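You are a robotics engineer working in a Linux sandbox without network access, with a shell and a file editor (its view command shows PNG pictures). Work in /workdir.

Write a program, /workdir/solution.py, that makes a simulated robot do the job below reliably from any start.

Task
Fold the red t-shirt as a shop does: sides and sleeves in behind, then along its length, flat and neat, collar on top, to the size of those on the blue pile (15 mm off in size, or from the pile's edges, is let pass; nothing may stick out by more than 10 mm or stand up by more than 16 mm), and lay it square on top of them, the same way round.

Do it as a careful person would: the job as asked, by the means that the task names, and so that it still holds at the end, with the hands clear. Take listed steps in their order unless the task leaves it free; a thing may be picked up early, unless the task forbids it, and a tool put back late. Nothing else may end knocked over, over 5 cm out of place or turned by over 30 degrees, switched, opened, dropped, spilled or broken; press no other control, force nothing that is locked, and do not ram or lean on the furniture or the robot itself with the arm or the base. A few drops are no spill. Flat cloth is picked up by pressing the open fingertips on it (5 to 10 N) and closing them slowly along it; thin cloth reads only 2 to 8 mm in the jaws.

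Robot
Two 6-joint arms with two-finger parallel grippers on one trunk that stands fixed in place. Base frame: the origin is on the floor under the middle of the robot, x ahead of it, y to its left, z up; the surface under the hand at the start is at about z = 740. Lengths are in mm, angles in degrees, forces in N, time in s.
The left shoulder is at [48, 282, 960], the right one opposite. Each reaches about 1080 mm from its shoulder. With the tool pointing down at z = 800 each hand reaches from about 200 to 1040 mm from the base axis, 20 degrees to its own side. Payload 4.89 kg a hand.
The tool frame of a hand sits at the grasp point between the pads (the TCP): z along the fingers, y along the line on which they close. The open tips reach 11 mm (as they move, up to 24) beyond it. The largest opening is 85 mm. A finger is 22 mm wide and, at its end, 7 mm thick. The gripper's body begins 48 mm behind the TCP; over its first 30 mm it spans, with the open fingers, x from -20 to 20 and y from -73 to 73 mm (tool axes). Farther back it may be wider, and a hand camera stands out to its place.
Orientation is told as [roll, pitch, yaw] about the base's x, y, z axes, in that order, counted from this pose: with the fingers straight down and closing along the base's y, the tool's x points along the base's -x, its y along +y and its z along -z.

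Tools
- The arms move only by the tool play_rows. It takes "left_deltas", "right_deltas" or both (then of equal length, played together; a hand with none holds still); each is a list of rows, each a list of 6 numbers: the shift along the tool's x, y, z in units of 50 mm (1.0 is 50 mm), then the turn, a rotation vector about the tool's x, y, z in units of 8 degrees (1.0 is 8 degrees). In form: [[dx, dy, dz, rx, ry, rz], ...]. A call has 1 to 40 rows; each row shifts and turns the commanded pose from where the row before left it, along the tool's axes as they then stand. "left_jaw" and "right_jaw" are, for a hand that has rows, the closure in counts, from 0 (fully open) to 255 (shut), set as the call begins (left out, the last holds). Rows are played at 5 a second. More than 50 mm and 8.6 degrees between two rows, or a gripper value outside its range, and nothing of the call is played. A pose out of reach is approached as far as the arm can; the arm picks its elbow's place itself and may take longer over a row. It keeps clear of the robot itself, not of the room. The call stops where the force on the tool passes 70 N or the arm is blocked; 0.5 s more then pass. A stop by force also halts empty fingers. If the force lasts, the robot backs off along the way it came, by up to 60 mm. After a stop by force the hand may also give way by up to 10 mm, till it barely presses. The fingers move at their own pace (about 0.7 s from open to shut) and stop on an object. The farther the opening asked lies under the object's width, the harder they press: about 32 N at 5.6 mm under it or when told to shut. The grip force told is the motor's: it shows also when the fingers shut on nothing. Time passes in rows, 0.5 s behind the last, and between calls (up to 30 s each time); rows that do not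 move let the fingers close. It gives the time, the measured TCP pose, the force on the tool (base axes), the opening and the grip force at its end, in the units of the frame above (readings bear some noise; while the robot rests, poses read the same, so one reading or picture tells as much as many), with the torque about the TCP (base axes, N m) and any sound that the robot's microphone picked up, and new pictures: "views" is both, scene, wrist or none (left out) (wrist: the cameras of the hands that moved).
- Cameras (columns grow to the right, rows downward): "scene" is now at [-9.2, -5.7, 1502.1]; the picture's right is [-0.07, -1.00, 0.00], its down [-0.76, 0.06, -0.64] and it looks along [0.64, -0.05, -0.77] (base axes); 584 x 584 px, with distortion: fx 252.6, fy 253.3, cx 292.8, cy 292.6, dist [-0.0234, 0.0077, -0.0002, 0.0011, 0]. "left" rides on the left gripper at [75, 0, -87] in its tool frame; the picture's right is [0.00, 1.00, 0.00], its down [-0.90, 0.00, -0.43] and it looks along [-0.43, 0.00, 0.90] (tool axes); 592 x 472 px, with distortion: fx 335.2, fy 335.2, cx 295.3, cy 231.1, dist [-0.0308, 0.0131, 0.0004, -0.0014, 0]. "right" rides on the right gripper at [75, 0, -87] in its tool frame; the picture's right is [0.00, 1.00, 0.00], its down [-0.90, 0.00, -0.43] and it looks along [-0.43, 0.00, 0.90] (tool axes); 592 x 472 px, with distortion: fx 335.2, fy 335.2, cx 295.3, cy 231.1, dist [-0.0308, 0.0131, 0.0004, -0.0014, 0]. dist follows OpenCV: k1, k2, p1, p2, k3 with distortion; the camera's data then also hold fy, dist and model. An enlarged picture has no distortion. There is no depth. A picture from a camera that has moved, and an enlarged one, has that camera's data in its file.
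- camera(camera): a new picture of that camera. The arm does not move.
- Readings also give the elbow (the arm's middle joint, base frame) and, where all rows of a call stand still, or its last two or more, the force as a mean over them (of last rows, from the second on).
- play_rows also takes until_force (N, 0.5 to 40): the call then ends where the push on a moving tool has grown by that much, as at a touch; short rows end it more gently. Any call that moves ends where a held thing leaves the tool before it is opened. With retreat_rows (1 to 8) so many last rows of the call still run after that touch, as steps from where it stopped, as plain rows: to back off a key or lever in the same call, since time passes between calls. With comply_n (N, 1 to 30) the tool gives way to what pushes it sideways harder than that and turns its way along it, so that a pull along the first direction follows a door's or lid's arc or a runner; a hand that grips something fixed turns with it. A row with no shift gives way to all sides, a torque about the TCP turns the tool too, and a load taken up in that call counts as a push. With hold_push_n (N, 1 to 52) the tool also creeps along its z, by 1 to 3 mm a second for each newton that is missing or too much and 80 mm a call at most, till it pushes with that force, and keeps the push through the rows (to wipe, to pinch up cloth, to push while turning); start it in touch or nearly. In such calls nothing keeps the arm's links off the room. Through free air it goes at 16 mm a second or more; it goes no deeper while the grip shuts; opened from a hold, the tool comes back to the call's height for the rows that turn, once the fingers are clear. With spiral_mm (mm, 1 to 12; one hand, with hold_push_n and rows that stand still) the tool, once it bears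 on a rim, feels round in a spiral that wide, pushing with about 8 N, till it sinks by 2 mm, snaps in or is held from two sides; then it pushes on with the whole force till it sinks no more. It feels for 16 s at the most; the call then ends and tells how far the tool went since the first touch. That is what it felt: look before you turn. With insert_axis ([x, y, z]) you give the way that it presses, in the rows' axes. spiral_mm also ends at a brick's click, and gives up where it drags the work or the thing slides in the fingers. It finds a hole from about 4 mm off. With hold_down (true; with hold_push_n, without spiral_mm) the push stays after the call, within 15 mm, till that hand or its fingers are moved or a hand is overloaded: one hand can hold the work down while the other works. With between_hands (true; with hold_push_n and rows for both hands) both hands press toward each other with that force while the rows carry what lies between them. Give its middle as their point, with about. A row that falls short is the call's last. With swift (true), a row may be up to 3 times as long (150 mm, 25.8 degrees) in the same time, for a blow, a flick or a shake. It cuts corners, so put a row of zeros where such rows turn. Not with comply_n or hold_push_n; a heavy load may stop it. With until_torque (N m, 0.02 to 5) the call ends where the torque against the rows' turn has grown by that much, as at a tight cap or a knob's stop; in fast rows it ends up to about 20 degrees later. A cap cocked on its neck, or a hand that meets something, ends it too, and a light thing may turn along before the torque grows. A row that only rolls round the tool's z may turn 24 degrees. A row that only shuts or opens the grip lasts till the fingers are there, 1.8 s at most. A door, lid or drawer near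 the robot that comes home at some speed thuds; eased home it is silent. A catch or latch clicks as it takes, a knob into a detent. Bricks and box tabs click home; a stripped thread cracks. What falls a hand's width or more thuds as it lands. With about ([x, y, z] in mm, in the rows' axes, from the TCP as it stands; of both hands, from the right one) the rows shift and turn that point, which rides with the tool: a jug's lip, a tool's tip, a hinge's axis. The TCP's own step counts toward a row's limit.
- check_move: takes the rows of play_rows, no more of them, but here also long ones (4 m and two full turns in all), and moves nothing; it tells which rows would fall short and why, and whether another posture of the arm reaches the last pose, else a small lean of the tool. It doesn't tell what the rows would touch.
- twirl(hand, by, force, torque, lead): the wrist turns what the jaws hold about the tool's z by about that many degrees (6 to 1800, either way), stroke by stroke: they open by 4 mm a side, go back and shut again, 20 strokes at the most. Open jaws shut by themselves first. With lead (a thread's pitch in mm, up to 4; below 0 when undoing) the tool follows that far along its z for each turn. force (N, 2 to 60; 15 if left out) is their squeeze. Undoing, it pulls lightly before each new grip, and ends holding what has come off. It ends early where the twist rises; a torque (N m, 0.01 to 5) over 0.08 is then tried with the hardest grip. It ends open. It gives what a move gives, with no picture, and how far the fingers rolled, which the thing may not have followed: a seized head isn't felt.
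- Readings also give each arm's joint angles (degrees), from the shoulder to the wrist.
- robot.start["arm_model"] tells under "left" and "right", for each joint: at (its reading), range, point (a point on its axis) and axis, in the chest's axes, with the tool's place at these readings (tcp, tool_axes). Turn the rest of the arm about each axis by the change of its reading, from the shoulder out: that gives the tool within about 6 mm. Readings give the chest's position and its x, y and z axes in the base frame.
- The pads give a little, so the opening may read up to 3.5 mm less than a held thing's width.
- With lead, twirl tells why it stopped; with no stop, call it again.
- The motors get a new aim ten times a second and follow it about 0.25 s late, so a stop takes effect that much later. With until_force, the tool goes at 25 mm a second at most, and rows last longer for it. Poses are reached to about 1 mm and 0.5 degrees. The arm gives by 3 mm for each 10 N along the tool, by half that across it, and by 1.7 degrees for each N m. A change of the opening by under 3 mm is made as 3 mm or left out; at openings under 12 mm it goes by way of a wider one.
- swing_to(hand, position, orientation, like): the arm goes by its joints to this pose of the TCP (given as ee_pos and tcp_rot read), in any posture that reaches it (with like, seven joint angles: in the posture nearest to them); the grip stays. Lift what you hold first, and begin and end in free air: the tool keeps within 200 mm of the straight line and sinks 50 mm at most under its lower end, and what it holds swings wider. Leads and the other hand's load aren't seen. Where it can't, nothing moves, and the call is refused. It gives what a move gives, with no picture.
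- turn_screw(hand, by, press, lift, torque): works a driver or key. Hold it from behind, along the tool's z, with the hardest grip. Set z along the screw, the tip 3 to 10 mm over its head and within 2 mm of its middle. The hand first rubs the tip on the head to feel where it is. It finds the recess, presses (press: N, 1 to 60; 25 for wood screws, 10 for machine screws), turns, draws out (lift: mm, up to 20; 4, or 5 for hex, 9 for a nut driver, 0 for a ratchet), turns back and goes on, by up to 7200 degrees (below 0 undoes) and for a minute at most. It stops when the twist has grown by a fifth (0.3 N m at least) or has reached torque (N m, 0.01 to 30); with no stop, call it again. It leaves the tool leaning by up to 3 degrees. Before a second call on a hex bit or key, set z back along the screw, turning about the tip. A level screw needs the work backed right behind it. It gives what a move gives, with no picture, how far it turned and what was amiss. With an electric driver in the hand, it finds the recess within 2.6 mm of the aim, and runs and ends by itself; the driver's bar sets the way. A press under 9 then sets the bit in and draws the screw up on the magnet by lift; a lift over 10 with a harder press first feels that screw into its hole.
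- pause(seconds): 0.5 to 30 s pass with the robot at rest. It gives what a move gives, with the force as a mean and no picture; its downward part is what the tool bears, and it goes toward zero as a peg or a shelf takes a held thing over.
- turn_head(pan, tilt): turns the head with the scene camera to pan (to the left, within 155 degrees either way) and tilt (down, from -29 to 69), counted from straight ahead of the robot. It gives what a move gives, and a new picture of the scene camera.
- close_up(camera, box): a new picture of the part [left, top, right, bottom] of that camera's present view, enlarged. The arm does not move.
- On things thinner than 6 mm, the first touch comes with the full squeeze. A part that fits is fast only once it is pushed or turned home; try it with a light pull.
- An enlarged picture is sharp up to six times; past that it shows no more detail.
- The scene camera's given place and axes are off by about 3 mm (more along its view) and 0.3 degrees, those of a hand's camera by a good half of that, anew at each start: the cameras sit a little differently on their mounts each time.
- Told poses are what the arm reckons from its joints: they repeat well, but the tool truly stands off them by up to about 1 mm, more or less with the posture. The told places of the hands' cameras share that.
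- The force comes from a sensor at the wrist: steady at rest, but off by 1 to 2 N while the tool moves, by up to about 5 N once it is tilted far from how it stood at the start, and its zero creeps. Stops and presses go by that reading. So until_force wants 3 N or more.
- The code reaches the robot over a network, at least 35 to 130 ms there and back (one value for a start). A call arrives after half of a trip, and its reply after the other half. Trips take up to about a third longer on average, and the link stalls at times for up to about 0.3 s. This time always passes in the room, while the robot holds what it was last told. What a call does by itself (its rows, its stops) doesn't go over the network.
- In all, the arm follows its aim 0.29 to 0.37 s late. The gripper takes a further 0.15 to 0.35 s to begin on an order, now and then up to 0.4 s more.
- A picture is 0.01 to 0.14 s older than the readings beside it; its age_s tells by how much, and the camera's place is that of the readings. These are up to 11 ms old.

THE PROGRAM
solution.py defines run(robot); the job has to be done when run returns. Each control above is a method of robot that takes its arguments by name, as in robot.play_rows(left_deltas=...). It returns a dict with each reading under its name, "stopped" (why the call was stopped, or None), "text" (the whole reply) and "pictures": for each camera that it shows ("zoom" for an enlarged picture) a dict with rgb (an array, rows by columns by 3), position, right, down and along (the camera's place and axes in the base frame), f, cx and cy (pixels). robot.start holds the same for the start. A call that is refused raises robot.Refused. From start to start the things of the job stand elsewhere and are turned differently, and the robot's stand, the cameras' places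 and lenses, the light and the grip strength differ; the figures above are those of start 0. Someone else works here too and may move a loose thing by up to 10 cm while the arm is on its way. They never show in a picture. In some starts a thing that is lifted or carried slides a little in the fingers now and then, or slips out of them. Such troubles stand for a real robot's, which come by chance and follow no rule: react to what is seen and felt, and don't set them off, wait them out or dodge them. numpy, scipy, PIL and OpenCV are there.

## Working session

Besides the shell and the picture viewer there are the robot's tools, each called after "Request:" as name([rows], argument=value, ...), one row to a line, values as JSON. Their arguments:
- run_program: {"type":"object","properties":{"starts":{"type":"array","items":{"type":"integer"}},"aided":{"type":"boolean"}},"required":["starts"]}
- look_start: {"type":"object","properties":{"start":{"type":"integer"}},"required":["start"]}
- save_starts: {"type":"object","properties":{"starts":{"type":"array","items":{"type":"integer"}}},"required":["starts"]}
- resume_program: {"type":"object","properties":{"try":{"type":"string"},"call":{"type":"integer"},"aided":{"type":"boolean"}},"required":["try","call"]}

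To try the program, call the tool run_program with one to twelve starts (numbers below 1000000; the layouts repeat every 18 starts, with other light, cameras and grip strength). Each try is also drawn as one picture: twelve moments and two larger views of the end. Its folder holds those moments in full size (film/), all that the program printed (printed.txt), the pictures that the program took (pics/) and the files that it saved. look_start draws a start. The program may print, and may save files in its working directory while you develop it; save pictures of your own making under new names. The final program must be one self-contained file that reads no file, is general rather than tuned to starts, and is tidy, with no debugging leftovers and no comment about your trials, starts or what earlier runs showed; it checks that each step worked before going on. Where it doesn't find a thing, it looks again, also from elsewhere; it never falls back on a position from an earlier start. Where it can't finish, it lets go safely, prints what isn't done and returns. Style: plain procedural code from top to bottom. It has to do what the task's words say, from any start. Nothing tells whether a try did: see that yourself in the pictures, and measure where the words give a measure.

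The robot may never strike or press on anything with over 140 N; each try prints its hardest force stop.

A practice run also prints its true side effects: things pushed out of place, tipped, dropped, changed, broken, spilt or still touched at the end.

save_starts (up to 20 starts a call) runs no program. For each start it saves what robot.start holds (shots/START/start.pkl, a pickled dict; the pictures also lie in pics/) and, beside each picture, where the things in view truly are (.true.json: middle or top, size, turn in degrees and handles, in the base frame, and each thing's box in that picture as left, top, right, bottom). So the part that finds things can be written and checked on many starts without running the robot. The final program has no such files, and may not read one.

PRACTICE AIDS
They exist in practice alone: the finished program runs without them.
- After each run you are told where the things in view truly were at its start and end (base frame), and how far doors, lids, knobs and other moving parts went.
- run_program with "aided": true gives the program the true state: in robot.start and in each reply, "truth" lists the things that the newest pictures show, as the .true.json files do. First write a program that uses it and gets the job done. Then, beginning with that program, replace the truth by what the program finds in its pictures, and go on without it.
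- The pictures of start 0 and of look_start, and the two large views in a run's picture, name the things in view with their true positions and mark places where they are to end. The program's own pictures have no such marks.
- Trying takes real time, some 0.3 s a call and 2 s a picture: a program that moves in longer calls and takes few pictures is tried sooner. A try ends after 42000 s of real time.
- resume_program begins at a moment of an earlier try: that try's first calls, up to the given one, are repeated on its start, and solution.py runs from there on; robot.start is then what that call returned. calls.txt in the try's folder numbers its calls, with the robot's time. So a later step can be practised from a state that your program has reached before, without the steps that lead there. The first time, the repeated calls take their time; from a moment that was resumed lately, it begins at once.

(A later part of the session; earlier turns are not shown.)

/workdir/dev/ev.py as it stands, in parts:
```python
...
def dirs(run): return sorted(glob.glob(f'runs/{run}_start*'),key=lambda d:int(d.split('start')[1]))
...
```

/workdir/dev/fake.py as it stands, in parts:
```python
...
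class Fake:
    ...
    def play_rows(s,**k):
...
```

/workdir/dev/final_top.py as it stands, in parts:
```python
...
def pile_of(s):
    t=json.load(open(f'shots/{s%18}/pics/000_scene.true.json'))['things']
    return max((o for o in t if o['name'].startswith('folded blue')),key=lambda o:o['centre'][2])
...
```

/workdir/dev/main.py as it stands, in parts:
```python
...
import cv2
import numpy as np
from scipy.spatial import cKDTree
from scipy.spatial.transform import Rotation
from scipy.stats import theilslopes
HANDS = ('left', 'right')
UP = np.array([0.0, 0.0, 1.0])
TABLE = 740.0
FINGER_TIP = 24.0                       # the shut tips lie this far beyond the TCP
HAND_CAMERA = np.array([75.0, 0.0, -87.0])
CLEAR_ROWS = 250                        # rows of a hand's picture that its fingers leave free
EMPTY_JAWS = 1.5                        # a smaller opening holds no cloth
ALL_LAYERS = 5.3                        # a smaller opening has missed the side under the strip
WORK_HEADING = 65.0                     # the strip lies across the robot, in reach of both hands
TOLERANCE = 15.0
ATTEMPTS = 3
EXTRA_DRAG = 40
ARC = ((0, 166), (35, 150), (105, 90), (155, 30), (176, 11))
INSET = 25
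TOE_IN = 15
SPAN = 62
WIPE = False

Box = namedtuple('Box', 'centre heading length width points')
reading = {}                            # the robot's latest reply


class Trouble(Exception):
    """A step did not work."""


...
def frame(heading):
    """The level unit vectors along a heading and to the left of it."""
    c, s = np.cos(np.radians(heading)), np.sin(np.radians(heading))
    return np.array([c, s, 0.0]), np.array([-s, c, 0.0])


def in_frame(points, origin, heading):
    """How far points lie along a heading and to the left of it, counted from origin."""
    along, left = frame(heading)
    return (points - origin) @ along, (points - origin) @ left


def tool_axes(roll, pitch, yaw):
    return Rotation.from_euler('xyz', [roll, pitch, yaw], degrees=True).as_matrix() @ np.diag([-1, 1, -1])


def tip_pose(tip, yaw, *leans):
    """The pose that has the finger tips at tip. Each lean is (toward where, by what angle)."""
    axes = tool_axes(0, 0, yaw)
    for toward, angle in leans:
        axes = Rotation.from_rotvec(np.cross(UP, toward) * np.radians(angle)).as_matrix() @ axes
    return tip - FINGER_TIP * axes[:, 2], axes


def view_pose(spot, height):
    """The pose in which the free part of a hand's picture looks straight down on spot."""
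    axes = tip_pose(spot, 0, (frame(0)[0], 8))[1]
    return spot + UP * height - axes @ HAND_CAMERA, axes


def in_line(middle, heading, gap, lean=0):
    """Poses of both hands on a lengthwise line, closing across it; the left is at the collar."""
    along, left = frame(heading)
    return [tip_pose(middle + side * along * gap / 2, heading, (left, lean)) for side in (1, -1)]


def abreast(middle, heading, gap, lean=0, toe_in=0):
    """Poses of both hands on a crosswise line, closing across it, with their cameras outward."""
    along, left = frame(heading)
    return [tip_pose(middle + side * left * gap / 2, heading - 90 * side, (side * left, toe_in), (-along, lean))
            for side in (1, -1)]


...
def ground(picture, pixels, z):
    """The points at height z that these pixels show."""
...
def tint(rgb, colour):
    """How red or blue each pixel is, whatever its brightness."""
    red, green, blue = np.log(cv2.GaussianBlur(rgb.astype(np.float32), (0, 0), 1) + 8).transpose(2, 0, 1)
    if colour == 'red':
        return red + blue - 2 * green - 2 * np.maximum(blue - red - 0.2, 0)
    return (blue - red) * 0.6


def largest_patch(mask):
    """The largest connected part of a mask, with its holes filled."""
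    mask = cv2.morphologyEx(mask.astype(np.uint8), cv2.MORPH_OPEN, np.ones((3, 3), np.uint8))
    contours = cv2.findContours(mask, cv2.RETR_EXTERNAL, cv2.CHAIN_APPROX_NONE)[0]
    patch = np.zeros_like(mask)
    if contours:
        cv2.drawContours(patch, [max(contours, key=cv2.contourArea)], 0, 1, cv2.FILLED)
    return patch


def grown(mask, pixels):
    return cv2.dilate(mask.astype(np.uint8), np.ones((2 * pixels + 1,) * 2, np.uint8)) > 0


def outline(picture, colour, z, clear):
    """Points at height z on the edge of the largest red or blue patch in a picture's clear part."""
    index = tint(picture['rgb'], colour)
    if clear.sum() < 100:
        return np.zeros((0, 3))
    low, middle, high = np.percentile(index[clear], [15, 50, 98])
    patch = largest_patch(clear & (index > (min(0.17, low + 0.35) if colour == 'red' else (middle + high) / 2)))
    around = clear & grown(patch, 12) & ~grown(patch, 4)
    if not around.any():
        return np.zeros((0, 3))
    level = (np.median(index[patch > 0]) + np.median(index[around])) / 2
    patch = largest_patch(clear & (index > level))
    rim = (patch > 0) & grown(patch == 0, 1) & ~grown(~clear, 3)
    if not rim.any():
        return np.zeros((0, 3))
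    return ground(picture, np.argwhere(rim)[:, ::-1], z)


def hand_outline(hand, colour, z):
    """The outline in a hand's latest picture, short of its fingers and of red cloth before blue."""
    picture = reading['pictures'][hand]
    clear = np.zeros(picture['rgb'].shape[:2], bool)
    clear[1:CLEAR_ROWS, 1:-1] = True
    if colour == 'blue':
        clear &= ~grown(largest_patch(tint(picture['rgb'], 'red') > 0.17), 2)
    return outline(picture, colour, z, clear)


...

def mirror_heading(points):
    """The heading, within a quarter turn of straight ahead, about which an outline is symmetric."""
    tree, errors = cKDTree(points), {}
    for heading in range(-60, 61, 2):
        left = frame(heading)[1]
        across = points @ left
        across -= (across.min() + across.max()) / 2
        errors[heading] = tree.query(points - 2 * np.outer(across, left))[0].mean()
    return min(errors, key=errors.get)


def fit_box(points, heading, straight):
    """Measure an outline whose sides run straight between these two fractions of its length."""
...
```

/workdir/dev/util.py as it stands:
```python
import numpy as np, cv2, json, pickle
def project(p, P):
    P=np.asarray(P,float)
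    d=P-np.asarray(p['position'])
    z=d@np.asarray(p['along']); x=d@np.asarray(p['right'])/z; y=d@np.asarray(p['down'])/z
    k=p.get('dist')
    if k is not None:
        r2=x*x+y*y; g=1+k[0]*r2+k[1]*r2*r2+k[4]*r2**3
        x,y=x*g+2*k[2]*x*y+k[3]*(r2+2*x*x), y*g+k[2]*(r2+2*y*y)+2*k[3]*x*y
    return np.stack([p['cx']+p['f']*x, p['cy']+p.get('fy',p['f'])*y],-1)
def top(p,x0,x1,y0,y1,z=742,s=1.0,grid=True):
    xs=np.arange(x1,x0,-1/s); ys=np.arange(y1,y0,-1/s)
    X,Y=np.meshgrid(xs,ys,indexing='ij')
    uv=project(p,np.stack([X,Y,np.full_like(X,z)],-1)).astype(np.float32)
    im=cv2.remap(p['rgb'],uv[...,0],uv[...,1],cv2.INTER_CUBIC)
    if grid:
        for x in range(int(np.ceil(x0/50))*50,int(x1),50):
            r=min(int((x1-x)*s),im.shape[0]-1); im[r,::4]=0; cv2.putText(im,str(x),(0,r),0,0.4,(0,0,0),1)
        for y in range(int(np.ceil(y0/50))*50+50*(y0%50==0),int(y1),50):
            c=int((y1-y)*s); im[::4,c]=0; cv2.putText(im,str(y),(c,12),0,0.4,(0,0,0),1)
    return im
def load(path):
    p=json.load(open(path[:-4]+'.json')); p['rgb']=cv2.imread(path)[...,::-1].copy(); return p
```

```bash
cd /workdir; python3 - <<'EOF'
s=open('dev/main.py').read()
a=s.index('def outline('); b=s.index('def hand_outline(')
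s=s[:a]+'''def outline(picture, colour, z, clear):
    """Points at height z on the edge of the largest red or blue patch in a picture's clear part."""
    index = tint(picture['rgb'], colour)
    if not clear.any():
        return np.zeros((0, 3))
    level = 0.17 if colour == 'red' else np.percentile(index[clear], [50, 98]).mean()
    for _ in range(2):
        patch = largest_patch(clear & (index > level))
        around = clear & grown(patch, 14) & ~grown(patch, 4)
        if not around.any():
            return np.zeros((0, 3))
        level = 0.45 * np.median(index[patch > 0]) + 0.55 * np.median(index[around])
    patch = largest_patch(clear & (index > level))
    rim = (patch > 0) & grown(patch == 0, 1) & ~grown(~clear, 3)
    return ground(picture, np.argwhere(rim)[:, ::-1], z) if rim.any() else np.zeros((0, 3))


'''+s[b:]
a=s.index('def hand_outline('); b=s.index('def mirror_heading(')
s=s[:a]+'''def hand_outline(colour, z, hands=HANDS):
    """The outline in the latest pictures of these hands, short of their fingers."""
    parts = []
    for hand in hands:
        picture = reading['pictures'][hand]
        clear = np.zeros(picture['rgb'].shape[:2], bool)
        clear[1:CLEAR_ROWS, 1:-1] = True
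        parts.append(outline(picture, colour, z, clear))
    return np.vstack(parts)


'''+s[b:]
s+='''

def scene_box(colour, near=None):
    """The red shirt or the blue pile in the latest scene picture, or None. near narrows the search."""
    picture = reading['pictures']['scene']
    size = picture['rgb'].shape[:2]
    z = TABLE + (2 if colour == 'red' else 25)
    x, y, _ = ground(picture, np.argwhere(np.ones(size))[:, ::-1], z).T
    clear = (x > 290) & (x < 1050) & (y > -600) & (y < 520)
    if near:
        clear &= np.hypot(x - near.centre[0], y - near.centre[1]) < near.length + 70
    points = outline(picture, colour, z, clear.reshape(size))
    if len(points) < 50:
        return None
    if colour == 'red':
        box = fit_box(points, mirror_heading(points), (0.05, 0.5))
        return box if box and box.width > 220 and 1.15 < box.length / box.width < 1.6 else None
    box = fit_box(points, near.heading if near else 0, (0.15, 0.75))
    return box if box and 140 < box.width < 250 and 0.95 < box.length / box.width < 1.35 else None


def same_size(box, other, slack):
    return bool(box) and abs(box.length - other.length) < slack and abs(box.width - other.width) < slack


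def same_place(box, other, slack):
    """Whether no corner of the two boxes differs by more than about slack."""
    turn = np.radians(abs(box.heading - other.heading)) * box.length / 2
    return max(np.linalg.norm(box.centre - other.centre), turn) < slack


def lies_still(cloth):
    """Whether the hands' latest pictures show the cloth's edge where it was measured."""
    points = hand_outline('red', cloth.points[0, 2])
    return len(points) > 50 and np.median(cKDTree(cloth.points).query(points)[0]) < 6


# ---------------------------------------------------------------- moving

def hand_pose(hand):
    return np.array(reading[hand + '_ee_pos']), tool_axes(*reading[hand + '_tcp_rot'])


def shifted(poses, shift):
    return [(place + shift, axes) for place, axes in poses]


def play(robot, rows, opening=None, **options):
    """Play a list of rows for each hand, with the jaws set to an opening if one is given."""
    for hand, deltas in zip(HANDS, rows):
        options[hand + '_deltas'] = deltas
        if opening is not None:
            options[hand + '_jaw'] = round(255 * (1 - opening / 85))
    reading.update(robot.play_rows(**options))
    if reading['stopped'] and 'until_force' not in options:
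        raise Trouble(f"a move was stopped ({reading['stopped']})")


def hold(robot, count, **options):
    play(robot, [[[0.0] * 6] * count] * 2, **options)


def move(robot, path, step=49, **options):
    """Move both hands through a list of pose pairs, in rows of step mm and 8 degrees at most."""
    poses, rows = [hand_pose(hand) for hand in HANDS], [[], []]
    for goals in path:
        shifts = [goal[0] - pose[0] for pose, goal in zip(poses, goals)]
        turns = [Rotation.from_matrix(pose[1].T @ goal[1]).as_rotvec() for pose, goal in zip(poses, goals)]
        count = int(max(np.linalg.norm(shifts, axis=1).max() / step, np.degrees(np.linalg.norm(turns, axis=1).max()) / 8)) + 1
        for deltas, pose, shift, turn in zip(rows, poses, shifts, turns):
            for row in range(count):
                axes = pose[1] @ Rotation.from_rotvec(turn * row / count).as_matrix()
                deltas.append((np.r_[axes.T @ shift / 50, np.degrees(turn) / 8] / count).tolist())
        poses = goals
    for first in range(0, len(rows[0]), 40):
        play(robot, [deltas[first:first + 40] for deltas in rows], **options)
        if reading['stopped']:
            return
    for hand, (place, _) in zip(HANDS, poses):
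        if np.linalg.norm(hand_pose(hand)[0] - place) > 15:
            raise Trouble(f'the {hand} hand fell short of its goal')


def move_aside(robot):
    """Take both hands up and out of the head's view of the table."""
    apart = [(np.array([place[0], place[1] + side * 60, max(place[2], TABLE + 230)]), axes)
             for side, (place, axes) in zip((1, -1), map(hand_pose, HANDS))]
    move(robot, [apart, [tip_pose(np.array([640, side * 380, TABLE + 300]), 0) for side in (1, -1)]])


def holding(least=EMPTY_JAWS):
    return all(least < reading[hand + '_opening'] < 20 for hand in HANDS)


def carry(robot, path, step, **options):
    """Move the pinched cloth and make sure that both hands still have it."""
    move(robot, path, step, **options)
    if not holding():
        raise Trouble('the shirt slipped out of a hand')


def pinch(robot, cloth, poses, span, least):
    """Pinch the cloth at poses on the table and lift it a little, unless it has moved or is missed."""
    move(robot, [shifted(poses, UP * 90), shifted(poses, UP * 45)], opening=span, views='wrist')
    if not lies_still(cloth):
        return False
    move(robot, [shifted(poses, UP * 4)])
    hold(robot, 4, hold_push_n=7)
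    hold(robot, 2, opening=0, hold_push_n=7)
    if holding(least):
        move(robot, [shifted(poses, UP * 55)], 30, opening=0)
        if holding():
            return True
        move(robot, [shifted(poses, UP * 5)], 30)
    hold(robot, 1, opening=span)
    move(robot, [shifted(poses, UP * 90)])
    return False


def let_go(robot):
    """Set down whatever the hands hold, open them and take them clear."""
    try:
        poses = [hand_pose(hand) for hand in HANDS]
        if any(EMPTY_JAWS < reading[hand + '_opening'] < 15 for hand in HANDS):
            drop = min(place[2] for place, _ in poses) - TABLE - 50
            move(robot, [shifted(poses, -UP * max(drop, 0))], until_force=6)
        hold(robot, 2, opening=40)
        move(robot, [shifted(map(hand_pose, HANDS), UP * 100)])
    except (Trouble, robot.Refused) as trouble:
        print('The hands could not be taken clear:', trouble)


# ---------------------------------------------------------------- the job

def find(robot, colour):
    """Find the red shirt or the blue pile roughly, if need be with the hands aside and the head turned."""
    reading.update(robot.camera(camera='scene'))
    box = scene_box(colour)
    for pan in (0, -25, 25):
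        if box is None:
            move_aside(robot)
            reading.update(robot.turn_head(pan=pan, tilt=52))
            box = scene_box(colour)
    if box is None:
        raise Trouble(f'no {"spread red shirt" if colour == "red" else "blue pile"} is to be seen')
    return box


def measure_pile(robot):
    """Feel the pile's height and measure it from above. Also returns how the head's camera saw it."""
    for _ in range(ATTEMPTS):
        seen = find(robot, 'blue')
        move(robot, [[hand_pose('left'), tip_pose(seen.centre + UP * 110, 0)]], opening=34)
        move(robot, [[hand_pose('left'), tip_pose(seen.centre + UP * 8, 0)]], 4, until_force=3)
        height = reading['right_ee_pos'][2] - FINGER_TIP - TABLE if reading['stopped'] else 0
        path = [tip_pose(seen.centre + UP * 110, 0), view_pose(seen.centre, height + 380)]
        move(robot, [[hand_pose('left'), pose] for pose in path], views='both')
        pile = fit_box(hand_outline('blue', TABLE + height - 9, ['right']), seen.heading, (0.25, 0.8))
        if height and same_size(pile, seen, 25) and same_place(pile, seen, 20):
            return pile._replace(length=pile.length + PILE_RIM[0], width=pile.width + PILE_RIM[1], height=height), seen
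        move_aside(robot)
    raise Trouble('the pile could not be measured')


def measure_shirt(robot, rough, attempt):
    """Measure the spread shirt with a hand over each half, from another side at each attempt."""
    along, left = frame(rough.heading)
    middle = rough.centre + left * (45 - 40 * attempt) + UP * 165
    poses = [tip_pose(middle + along * (rough.length / 2 - 55) + left * 25, rough.heading, (-along, 10)),
             tip_pose(middle - along * (rough.length / 2 - 36) - left * 25, rough.heading)]
    move(robot, [[poses[0], hand_pose('right')], poses], opening=34, views='wrist')
    return fit_box(hand_outline('red', TABLE + 3), rough.heading, (0.02, 0.5))


def pick_up_shirt(robot, rough, half):
    """Pinch the shirt at shoulder and hem, half to the left of its middle. Returns it and both places."""
    for attempt in range(ATTEMPTS):
        shirt = measure_shirt(robot, rough, attempt)
        if same_size(shirt, rough, 22) and same_place(shirt, rough, 30):
            along, left = frame(shirt.heading)
            u, v = in_frame(shirt.points, shirt.centre, shirt.heading)
            shoulder, hem = u[abs(v - half) < 4].max(initial=0) - 20, 17 - shirt.length / 2
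            grip = shirt.centre + along * (shoulder + hem) / 2 + left * half
            if shoulder > 0 and pinch(robot, shirt, in_line(grip, shirt.heading, shoulder - hem), 34, EMPTY_JAWS):
                return shirt, shoulder, hem
        move_aside(robot)
        rough = find(robot, 'red')
    raise Trouble('the shirt could not be picked up')


def fold_sides(robot, rough, width):
    """Fold both sides and sleeves in behind. Returns where the strip of this width should now lie."""
    half = width / 2 + 1
    shirt, shoulder, hem = pick_up_shirt(robot, rough, half)
    gap = shoulder - hem + 3
    along, left = frame(shirt.heading)
    grip = shirt.centre + along * (shoulder + hem) / 2 + left * half
    hang = half + abs(in_frame(shirt.points, shirt.centre, shirt.heading)[1]).max() - 3

    # Lift till the left side hangs behind the body, and turn to the work place.
    along, left = frame(WORK_HEADING)
    spot = shirt.centre + WORK_SHIFT
    base = spot + along * (shoulder + hem) / 2 - left * half
    start = base + left * (170 + EXTRA_DRAG)
    carry(robot, [in_line(grip + (start - grip) * part + UP * hang * rise, shirt.heading + (WORK_HEADING - shirt.heading) * part, gap)
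                  for part, rise in ((0.1, 0.37), (0.25, 0.57), (0.45, 0.75), (0.7, 0.91), (1, 1))], 45)

    # Trail the right sleeve and side flat onto the table and see where the side's edge lies.
    carry(robot, [in_line(base + left * across + UP * height, WORK_HEADING, gap) for across, height in TRAIL(hang)], 30, views='wrist')
    u, v = in_frame(hand_outline('red', TABLE + 3, ['right']), base, WORK_HEADING)
    edge = v[(abs(u + gap / 2 - 10) < 20) & (v > -40)]
    if len(edge) < 10:
        raise Trouble("the shirt's right side did not come to lie on the table")
    fold = np.median(edge) - (shirt.width / 2 - half) - FOLD_BACK

    # Swing the body over that side, round the fold, and lay it down with the left side under it.
    scale = half / 91
    arc = ((-50, 140, 0),) + tuple((a, h, l) for (a, h), l in zip(ARC, (0, 0, 17, 35, 35)))
    path = [in_line(base + left * (fold + across * scale) + UP * height * scale, WORK_HEADING, gap, lean) for across, height, lean in arc]
    carry(robot, path, 27)
    hold(robot, 1, opening=20)
    move(robot, [shifted(path[-1], left * 35 + UP * 50)])
    return Box(spot + left * (fold + 7), WORK_HEADING, shirt.length, width, None)


def measure_strip(robot, rough):
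    """Measure the strip with a hand over each end, looking again where it isn't as expected."""
    for attempt in range(ATTEMPTS):
        along, left = frame(rough.heading)
        middle = rough.centre + UP * (170 + 30 * attempt) - left * 25 * attempt
        move(robot, [[tip_pose(middle + along * part * rough.length, rough.heading) for part in (0.35, -0.26)]], views='wrist')
        strip = fit_box(hand_outline('red', TABLE + 6), rough.heading, (0.05, 0.8))
        if same_size(strip, rough, TOLERANCE + 5):
            return strip
        if strip:
            rough = rough._replace(centre=strip.centre, heading=strip.heading)
    raise Trouble('the sides did not fold in to the width of the pile')


def pick_up_strip(robot, rough, length):
    """Pinch the strip through all layers near both edges, this far from its collar. Returns middle, heading, gap."""
    for attempt in range(ATTEMPTS):
        strip = rough = measure_strip(robot, rough)
        along, left = frame(strip.heading)
        middle, gap = strip.centre + along * (strip.length / 2 - length), strip.width - 2 * INSET
        turning = [tip_pose(strip.centre + side * (along + left) * 90 + UP * 150, strip.heading - 90 * side) for side in (1, -1)]
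        move(robot, [turning])
        if pinch(robot, strip, abreast(middle, strip.heading, gap), SPAN + 4 * attempt, ALL_LAYERS):
            return middle, strip.heading, gap
        move(robot, [turning])
    raise Trouble('the strip could not be picked up with all its layers')


def follow_pile(robot, pile, seen):
    """The pile as it stands now, judged by how the head's camera sees it now and saw it before."""
    for _ in range(ATTEMPTS):
        reading.update(robot.camera(camera='scene'))
        now = scene_box('blue', seen)
        if same_size(now, seen, 14):
            if same_place(now, seen, 5):
                return pile
            return pile._replace(centre=pile.centre + now.centre - seen.centre, heading=pile.heading + now.heading - seen.heading)
        carry(robot, [shifted(map(hand_pose, HANDS), np.array([0, 90, 15]))], 35)
    raise Trouble('the pile is no longer to be seen')


def beyond(pile):
    """Where the fingers are when the halves hang just over the pile's collar end."""
    return pile.centre + frame(pile.heading)[0] * (pile.length / 2 + 22) + UP * (pile.height + pile.length + 6 - SPAN / 2)


def fold_onto_pile(robot, strip, pile, seen):
    """Fold the strip along its length and lay it on the pile. Returns the pile as it stands."""
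    middle, heading, gap = pick_up_strip(robot, strip, max(pile.length + 6, strip.length / 2 + 7))

    # Toed-in fingers keep the hanging halves from flaring. They come to the pile from its left.
    start, end = middle + UP * (pile.length + 11), beyond(pile) + frame(pile.heading)[1] * 190
    path = [abreast(start + (end - start) * part, heading + (pile.heading - heading) * part, gap, 25 * part, TOE_IN)
            for part in np.linspace(0, 1, 10)]
    carry(robot, path + [abreast(beyond(pile), pile.heading, gap, 25, TOE_IN)], 35)
    pile = follow_pile(robot, pile, seen)

    # Trail both halves onto the pile from its collar end, so that the collar half comes on top.
    along = frame(pile.heading)[0]
    near_edge = pile.centre - along * pile.length / 2 + UP * pile.height
    last = SPAN / 2 + LAST
    trail = ((pile.length + 11, pile.length - 14 - SPAN / 2, 25, 1), (pile.length - 39, pile.length - 39 - SPAN / 2, 25, 1),
             (pile.length * 0.42, pile.length * 0.4, 22, 0.7), (last + 12, 32, 20, 0.2), (last, 16, 20, 0))
    path = [abreast(near_edge + along * ahead + UP * height, pile.heading, gap, lean, TOE_IN * toe) for ahead, height, lean, toe in trail]
    carry(robot, [abreast(beyond(pile), pile.heading, gap, 25, TOE_IN)] + path, 25)
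    hold(robot, 1, opening=26)
    if WIPE:
        move(robot, [abreast(near_edge + along * a + UP * 25, pile.heading, gap, l) for a, l in ((last - 3, 20), (-15, 8))], 15)
    move(robot, [abreast(near_edge + along * (-15 if WIPE else last - 15) + UP * 65, pile.heading, gap, 8 if WIPE else 18),
                 abreast(near_edge + along * 60 + UP * 150, pile.heading, gap)], 45)
    return pile


def inspect(robot, pile):
    """Take the hands clear, look at the shirt from above and check its edges against the pile's."""
    left_hand, right_hand = map(hand_pose, HANDS)
    path = [shifted([left_hand], np.array([0, 130, 30])) + shifted([right_hand], UP * 60),
            shifted([left_hand], np.array([0, 330, 50])) + [view_pose(pile.centre, pile.height + 380)]]
    move(robot, path, views='wrist')
    u, v = in_frame(hand_outline('red', TABLE + pile.height + 15, ['right']), pile.centre, pile.heading)
    if len(u) < 50:
        raise Trouble('the shirt is not to be seen on the pile')
    over = np.array([u.max(), -u.min(), v.max(), -v.min()]) - np.repeat([pile.length, pile.width], 2) / 2
    size = f'{np.ptp(u):.0f} x {np.ptp(v):.0f} mm on a pile of {pile.length:.0f} x {pile.width:.0f} mm'
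    if max(abs(over).max(), abs(over[:2].sum()), abs(over[2:].sum())) > TOLERANCE:
        raise Trouble(f'the shirt lies {size}, with an edge {abs(over).max():.0f} mm off')
    print(f'Done: the shirt lies folded, {size}, its edges within {abs(over).max():.0f} mm.')


def run(robot):
    reading.update(robot.start)
    try:
        shirt = find(robot, 'red')
        pile, seen = measure_pile(robot)
        strip = fold_sides(robot, shirt, pile.width)
        pile = fold_onto_pile(robot, strip, pile, seen)
        inspect(robot, pile)
    except (Trouble, robot.Refused) as trouble:
        let_go(robot)
        print('Not done: the shirt does not lie folded square on the pile, as', trouble)
'''
s=s.replace("Box = namedtuple('Box', 'centre heading length width points')","Box = namedtuple('Box', 'centre heading length width points height', defaults=[0])")
s=s.replace('''def abreast(middle, heading, gap, lean=0, toe_in=0):
    """Poses of both hands on a crosswise line, closing across it, with their cameras outward."""
    along, left = frame(heading)
''','''def abreast(middle, heading, gap, lean=0, toe_in=0):
    """Poses of both hands on a crosswise line, closing across it, with their cameras outward."""
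    along, left = frame(heading)
    toe_in += np.degrees(np.arcsin(max(HAND_WIDTH - gap, 0) / 248))
''')
s=s.replace('''CLEAR_ROWS = 250 ''','''HAND_WIDTH = 120.0                      # hands closer together than this have to lean apart
CLEAR_ROWS = 250 ''')
s=s.replace('''TOLERANCE = 15.0''','''WORK_SHIFT = np.array([-47.0, 72.0, 0])  # and this far from the shirt's middle, clear of the pile
PILE_RIM = (7.0, 11.0)                  # what its rounded edges take off a pile's length and width
TOLERANCE = 15.0''')
s=s.replace('''WIPE = False
''','''WIPE = False
FOLD_BACK = 13
LAST = -3


def TRAIL(hang):
    return ((100 + EXTRA_DRAG, hang - 30), (-110 + EXTRA_DRAG, 95)) + (((-110, 92),) if EXTRA_DRAG else ())

''')
open('dev/main.py','w').write(s)
EOF
cat > dev/t3.py <<'EOF'
import sys,glob,json,pickle; sys.path.insert(0,'dev')
from util import *
from final_top import pile_of,rect
from ev import truth,dirs
g={}; exec(open('dev/main.py').read(),g); globals().update({k:v for k,v in g.items() if k[0]!='_'})
def ld(f):
    p=load(f); return {k:(np.array(v) if isinstance(v,list) else v) for k,v in p.items()}
def pics(d,tag,cams=HANDS): reading['pictures']={h:ld(f'{d}/my_{tag}_{h}.png') for h in cams}
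def tr(s):
    t=[o for o in json.load(open(f'shots/{s%18}/pics/000_scene.true.json'))['things'] if o['name'].startswith('red t')][0]
    o=pile_of(s)
    return np.array([t['own_corners'][0][0]+197.5,t['neck'][1],740]),np.array([*o['centre'][:2],740]),o['yaw']+90
def show(b,C,h): return 'None' if b is None else '%5.1f %5.1f %5.1f L%5.1f W%5.1f'%(*in_frame(b.centre,C,h),b.heading-h,b.length,b.width)
if __name__=='__main__':
  E=[]
  for f in sorted(glob.glob('shots/*/start.pkl'),key=lambda f:int(f.split('/')[1])):
    s=int(f.split('/')[1]); reading.update(pickle.load(open(f,'rb'))); C,P,psi=tr(s)
    a,b=scene_box('red'),scene_box('blue')
    if a is None or b is None: print(s,a,b); continue
    E.append([*(a.centre-C)[:2],a.heading,a.length,a.width,*(b.centre-P)[:2],b.heading-psi,b.length,b.width])
  print(np.min(E,0).round(1),np.max(E,0).round(1),sep='\n')
  for d in dirs('005'):
    s=int(d.split('start')[1]); C,P,psi=tr(s)
    pics(d,'hover1'); sh=fit_box(hand_outline('red',743),0,(.02,.5)); u,v=in_frame(sh.points,C,0)
    pics(d,'survey'); b=fit_box(hand_outline('blue',772,['right']),0,(.25,.8))
    pics(d,'flap'); W=C+[-47.5,72,0]; uu,vv=in_frame(hand_outline('red',743,['right']),W,65); e=vv[(abs(uu+12+171-10)<20)&(vv+90>-40)]+90
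    pics(d,'strip'); st=fit_box(hand_outline('red',746),65,(.05,.8))
    pics(d,'top'); a,c=in_frame(hand_outline('red',796,['right']),P,psi)
    print(s,'shirt',show(sh,C,0),'sh %.1f reach %.1f'%(u[abs(v-90)<3].max()+197.5,v.max()),'| pile',show(b,P,psi),'| e %d %.1f'%(len(e),np.median(e)),'| strip',show(st,W,65),'| top',np.round([a.min(),a.max(),c.min(),c.max()]))
EOF
python3 dev/t3.py
```

```text
126 Box(centre=array([607.21399866, -67.29682063, 740.        ]), heading=np.float64(0.05096461486755229), length=np.float64(396.2950125807417), width=np.float64(300.8951087332488), points=array([[ 805.40248607, -113.28075509,  742.        ],
       [ 804.66838379, -116.89191685,  742.        ],
       [ 803.9344358 , -120.50290959,  742.        ],
       ...,
       [ 409.20982706,   65.40372992,  742.        ],
       [ 408.65920219,   62.64647523,  742.        ],
       [ 408.10853913,   59.88949333,  742.        ]], shape=(516, 3)), height=0) None
135 Box(centre=array([612.19710345, -53.60775931, 740.        ]), heading=np.float64(0.570071790547786), length=np.float64(400.278239044053), width=np.float64(298.4406551045813), points=array([[ 810.3243388 , -100.57090582,  742.        ],
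       [ 809.1494377 , -104.33812208,  742.        ],
       [ 807.97481967, -108.10496729,  742.        ],
       ...,
       [ 414.03151419,   84.4952862 ,  742.        ],
       [ 413.14638024,   81.6044314 ,  742.        ],
       [ 412.26127874,   78.71398569,  742.        ]], shape=(492, 3)), height=0) None
[-11.   -4.6  -0.8 387.3 293.3 -10.9  -6.9  -1.4 193.4 177. ]
[ 13.9   9.5   1.5 400.5 302.1   9.3  10.8   1.3 204.5 187.2]
0 shirt  -1.2  -1.4  -0.0 L399.9 W299.2 sh 375.5 reach 237.3 | pile  -4.1  -1.9  -0.2 L192.2 W169.0 | e 78 47.9 | strip   3.9 -15.8   1.0 L394.6 W170.7 | top [-99. 101. -93.  98.]
1 shirt  -0.0   1.7   0.0 L398.3 W298.6 sh 375.2 reach 236.1 | pile  -1.5  -0.1  -0.6 L192.8 W168.7 | e 82 51.7 | strip   0.2 -21.8   0.4 L391.5 W171.4 | top [-95. 116. -84.  97.]
2 shirt   1.1  -0.5  -0.0 L398.9 W293.4 sh 376.3 reach 236.4 | pile  -0.4  -2.5  -0.6 L189.7 W166.3 | e 125 47.4 | strip   2.7 -15.2   0.4 L394.8 W168.7 | top [-96. 102. -94.  89.]
3 shirt   2.4  -0.1  -0.1 L396.9 W299.8 sh 376.9 reach 238.2 | pile   1.7  -1.1  -0.3 L192.4 W168.6 | e 194 25.5 | strip   5.6 -16.1   0.1 L395.1 W171.6 | top [-94. 109. -88.  98.]
4 shirt  -0.0  -0.0  -0.1 L397.6 W298.1 sh 375.0 reach 235.9 | pile  -1.0  -1.0   0.3 L192.0 W168.6 | e 202 25.6 | strip   0.9 -21.1  -0.1 L397.1 W171.1 | top [-100.  107.  -90.   99.]
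5 shirt   0.3   0.7   0.1 L397.1 W300.0 sh 375.7 reach 239.6 | pile  -0.6  -0.8  -0.4 L191.3 W169.7 | e 164 39.3 | strip   1.8 -16.1   0.4 L394.9 W173.3 | top [ -96.  107. -108.   98.]
6 shirt   1.3   0.5  -0.0 L398.7 W299.8 sh 376.6 reach 239.6 | pile  -1.3  -0.9   0.1 L192.4 W169.0 | e 202 23.2 | strip   2.8 -16.7   0.4 L398.4 W172.0 | top [-97. 102. -93.  95.]
7 shirt   0.6  -1.7  -0.1 L395.6 W295.3 sh 374.3 reach 235.7 | pile   1.0  -2.5  -1.2 L189.7 W166.8 | e 205 23.0 | strip   1.2 -15.7   1.0 L392.1 W170.4 | top [-94. 108. -92.  98.]
8 shirt   0.2   0.2  -0.2 L395.8 W293.9 sh 374.0 reach 235.6 | pile  -0.1  -0.7  -1.2 L190.1 W166.5 | e 155 38.1 | strip   2.3 -14.4   0.1 L391.3 W168.1 | top [-95. 104. -98.  94.]
9 shirt   0.6  -0.2  -0.0 L401.9 W296.6 sh 377.6 reach 240.1 | pile  -2.8  -2.3  -0.2 L191.3 W167.6 | e 79 43.7 | strip   3.1 -14.0   0.5 L396.2 W169.0 | top [-96. 105. -91.  90.]
10 shirt   0.9   1.5  -0.0 L397.8 W296.1 sh 375.7 reach 235.8 | pile  -2.3  -0.5  -0.4 L190.4 W167.5 | e 204 29.0 | strip   1.5 -15.0   0.1 L396.1 W169.1 | top [-95. 101. -90.  93.]
11 shirt  -0.6   1.7  -0.2 L397.5 W296.5 sh 374.5 reach 238.2 | pile  -1.7   1.8  -0.8 L191.4 W167.8 | e 154 44.0 | strip   3.3 -15.3  -0.4 L396.5 W170.7 | top [-97. 106. -92. 100.]
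```

```bash
cd /workdir; cat > dev/t9.py <<'EOF'
from t3 import *
rows=[]
for s in (126,135,12):
    p=pickle.load(open(f'shots/{s}/start.pkl','rb'))['pictures']['scene']
    size=p['rgb'].shape[:2]; x,y,_=ground(p,np.argwhere(np.ones(size))[:,::-1],765).T
    clear=((x > 290) & (x < 1050) & (y > -600) & (y < 520)).reshape(size)
    idx=tint(p['rgb'],'blue'); h=cv2.applyColorMap(np.clip((idx+.4)*260,0,255).astype(np.uint8),cv2.COLORMAP_JET)[...,::-1].copy(); h[~clear]//=3
    im=p['rgb'].copy(); q=project(p,outline(p,'blue',765,clear)).round().astype(int); im[q[:,1],q[:,0]]=(255,0,0)
    print(np.percentile(idx[clear],[50,90,95,98,99]))
    rows.append(cv2.resize(np.hstack([im[170:400,90:520],h[170:400,90:520]]),None,fx=1.6,fy=1.6))
cv2.imwrite('dev/t.png',np.vstack(rows)[...,::-1])
EOF
python3 dev/t9.py
```

```text
[-0.33819623 -0.07735045 -0.01558464  0.25986551  0.29567798]
[-0.2683963   0.02190514  0.08610829  0.43511386  0.46968614]
[-0.33455116 -0.05970606  0.05998292  0.24888074  0.28308327]
```

View /workdir/dev/t.png

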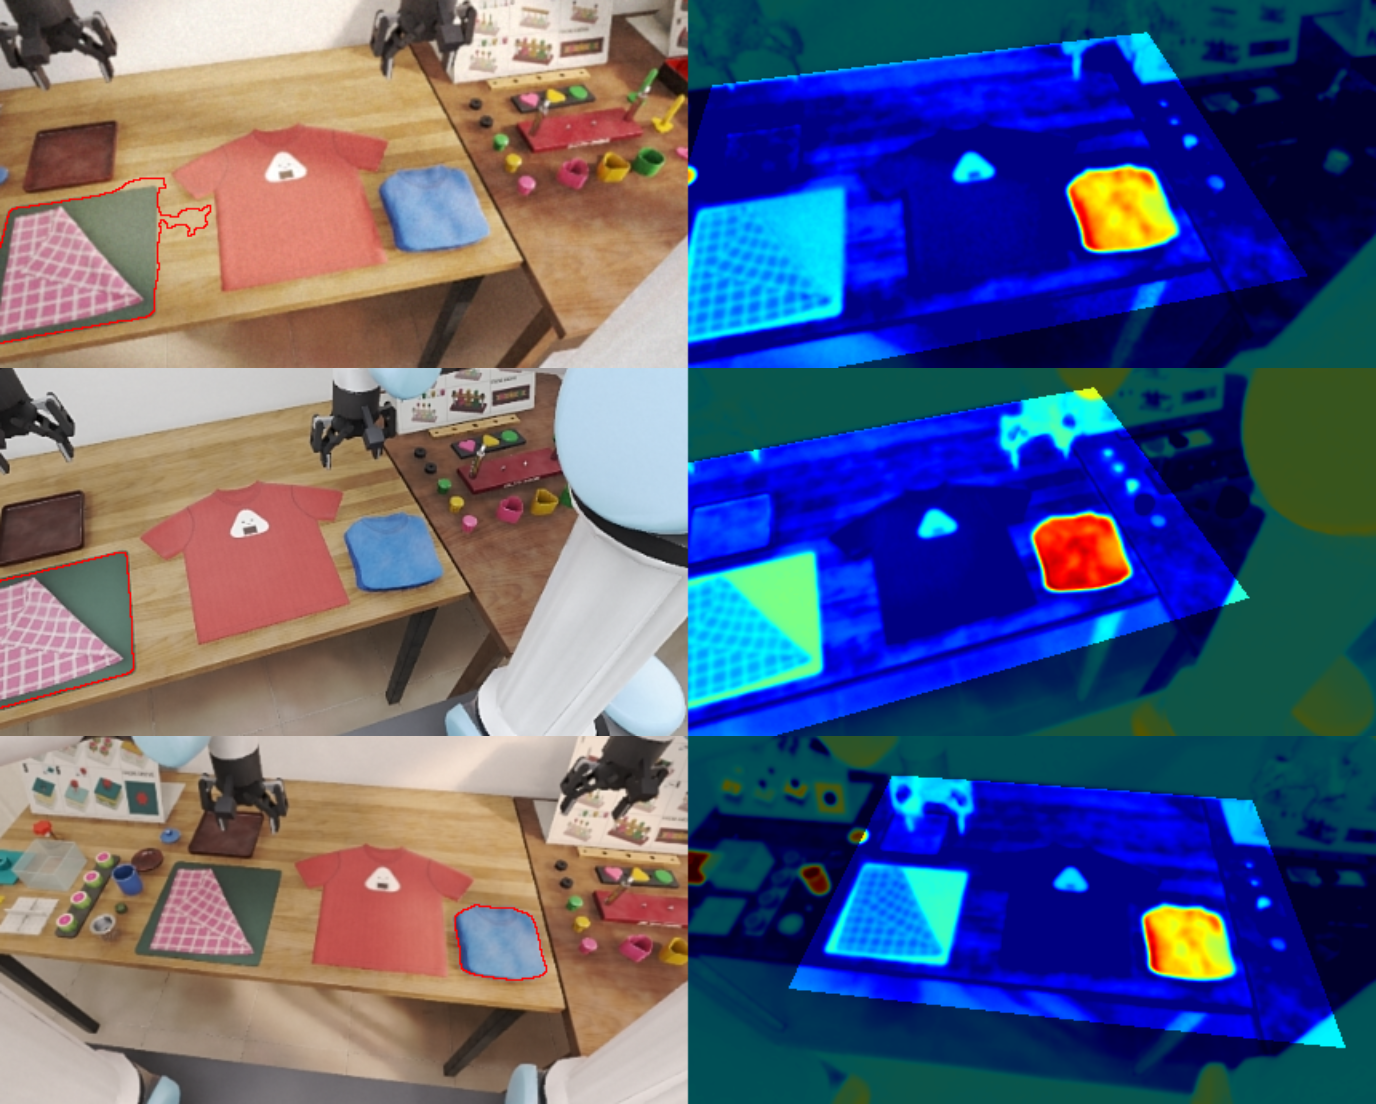

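```bash
cd /workdir; python3 - <<'EOF'
s=open('dev/main.py').read()
a=s.index('def largest_patch('); b=s.index('def hand_outline(')
s=s[:a]+'''def main_patch(mask, within):
    """The connected part of a mask that covers most of within, with its holes filled."""
    labels = ndimage.label(ndimage.binary_opening(mask, np.ones((3, 3))))[0]
    return ndimage.binary_fill_holes(labels == 1 + np.bincount(labels[within], minlength=2)[1:].argmax())


def grown(mask, pixels):
    return cv2.dilate(mask.astype(np.uint8), np.ones((2 * pixels + 1,) * 2, np.uint8)) > 0


def outline(picture, colour, z, clear):
    """Points at height z on the edge of the largest red or blue patch in a picture's clear part."""
    index = tint(picture['rgb'], colour)
    if not clear.any():
        return np.zeros((0, 3))
    level = 0.17 if colour == 'red' else np.percentile(index[clear], [50, 98]) @ [0.3, 0.7]
    patch = main_patch(clear & (index > level), clear)
    for _ in range(2):
        around = clear & grown(patch, 14) & ~grown(patch, 4)
        if around.any():
            level = 0.45 * np.median(index[patch]) + 0.55 * np.median(index[around])
            patch = main_patch(clear & (index > level), patch)
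    rim = patch & grown(~patch, 1) & ~grown(~clear, 3)
    return ground(picture, np.argwhere(rim)[:, ::-1], z) if rim.any() else np.zeros((0, 3))


'''+s[b:]
s=s.replace("import numpy as np\n","import numpy as np\nfrom scipy import ndimage\n")
s=s.replace("""    edge = v[(abs(u + gap / 2 - 10) < 20) & (v > -40)]
""","""    edge = v[(u > -gap / 2 - 5) & (v > -40)]
""").replace("fold = np.median(edge) -","fold = np.percentile(edge, 85) -")
open('dev/main.py','w').write(s)
s=open('dev/t3.py').read().replace("(abs(uu+12+171-10)<20)","(uu+12>-171-5)").replace("np.median(e)","np.percentile(e,85)")
open('dev/t3.py','w').write(s)
EOF
time python3 dev/t3.py
```

```text
[-11.   -4.6  -0.8 387.3 293.3 -10.9  -6.9  -1.4 193.4 177. ]
[ 13.9  11.4   1.5 400.5 302.1   9.3  12.2   1.3 204.5 187.2]
0 shirt  -1.2  -1.4  -0.0 L399.9 W299.2 sh 375.5 reach 237.3 | pile  -4.1  -1.9  -0.2 L192.2 W169.0 | e 70 48.3 | strip   3.9 -15.8   1.0 L394.6 W170.7 | top [-99. 101. -93.  98.]
1 shirt  -0.0   1.7   0.0 L398.3 W298.6 sh 375.2 reach 236.1 | pile  -1.5  -0.1  -0.6 L192.8 W168.7 | e 73 52.3 | strip   0.2 -21.8   0.4 L391.5 W171.4 | top [-95. 116. -84.  97.]
2 shirt   1.1  -0.5  -0.0 L398.9 W293.4 sh 376.3 reach 236.4 | pile  -0.4  -2.5  -0.6 L189.7 W166.3 | e 71 48.7 | strip   2.7 -15.2   0.4 L394.8 W168.7 | top [-96. 102. -94.  89.]
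3 shirt   2.4  -0.1  -0.1 L396.9 W299.8 sh 376.9 reach 238.2 | pile   1.7  -1.1  -0.3 L192.4 W168.6 | e 74 46.7 | strip   5.6 -16.1   0.1 L395.1 W171.6 | top [-94. 109. -88.  98.]
4 shirt  -0.0  -0.0  -0.1 L397.6 W298.1 sh 375.0 reach 235.9 | pile  -1.0  -1.0   0.3 L192.0 W168.6 | e 77 48.5 | strip   0.9 -21.1  -0.1 L397.1 W171.1 | top [-100.  107.  -90.   99.]
5 shirt   0.3   0.7   0.1 L397.1 W300.0 sh 375.7 reach 239.6 | pile  -0.6  -0.8  -0.4 L191.3 W169.7 | e 74 48.2 | strip   1.8 -16.1   0.4 L394.9 W173.3 | top [ -96.  107. -108.   98.]
6 shirt   1.3   0.5  -0.0 L398.7 W299.8 sh 376.6 reach 239.6 | pile  -1.3  -0.9   0.1 L192.4 W169.0 | e 93 49.7 | strip   2.8 -16.7   0.4 L398.4 W172.0 | top [-97. 102. -93.  95.]
7 shirt   0.6  -1.7  -0.1 L395.6 W295.3 sh 374.3 reach 235.7 | pile   1.0  -2.5  -1.2 L189.7 W166.8 | e 73 45.1 | strip   1.2 -15.7   1.0 L392.1 W170.4 | top [-94. 108. -92.  98.]
8 shirt   0.2   0.2  -0.2 L395.8 W293.9 sh 374.0 reach 235.6 | pile  -0.1  -0.7  -1.2 L190.1 W166.5 | e 73 45.3 | strip   2.3 -14.4   0.1 L391.3 W168.1 | top [-95. 104. -98.  94.]
9 shirt   0.6  -0.2  -0.0 L401.9 W296.6 sh 377.6 reach 240.1 | pile  -2.8  -2.3  -0.2 L191.3 W167.6 | e 71 44.2 | strip   3.1 -14.0   0.5 L396.2 W169.0 | top [-96. 105. -91.  90.]
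10 shirt   0.9   1.5  -0.0 L397.8 W296.1 sh 375.7 reach 235.8 | pile  -2.3  -0.5  -0.4 L190.4 W167.5 | e 77 51.8 | strip   1.5 -15.0   0.1 L396.1 W169.1 | top [-95. 101. -90.  93.]
11 shirt  -0.6   1.7  -0.2 L397.5 W296.5 sh 374.5 reach 238.2 | pile  -1.7   1.8  -0.8 L191.4 W167.8 | e 73 50.2 | strip   3.3 -15.3  -0.4 L396.5 W170.7 | top [-97. 106. -92. 100.]
real	0m18.306s
user	0m16.919s
sys	0m1.017s
```

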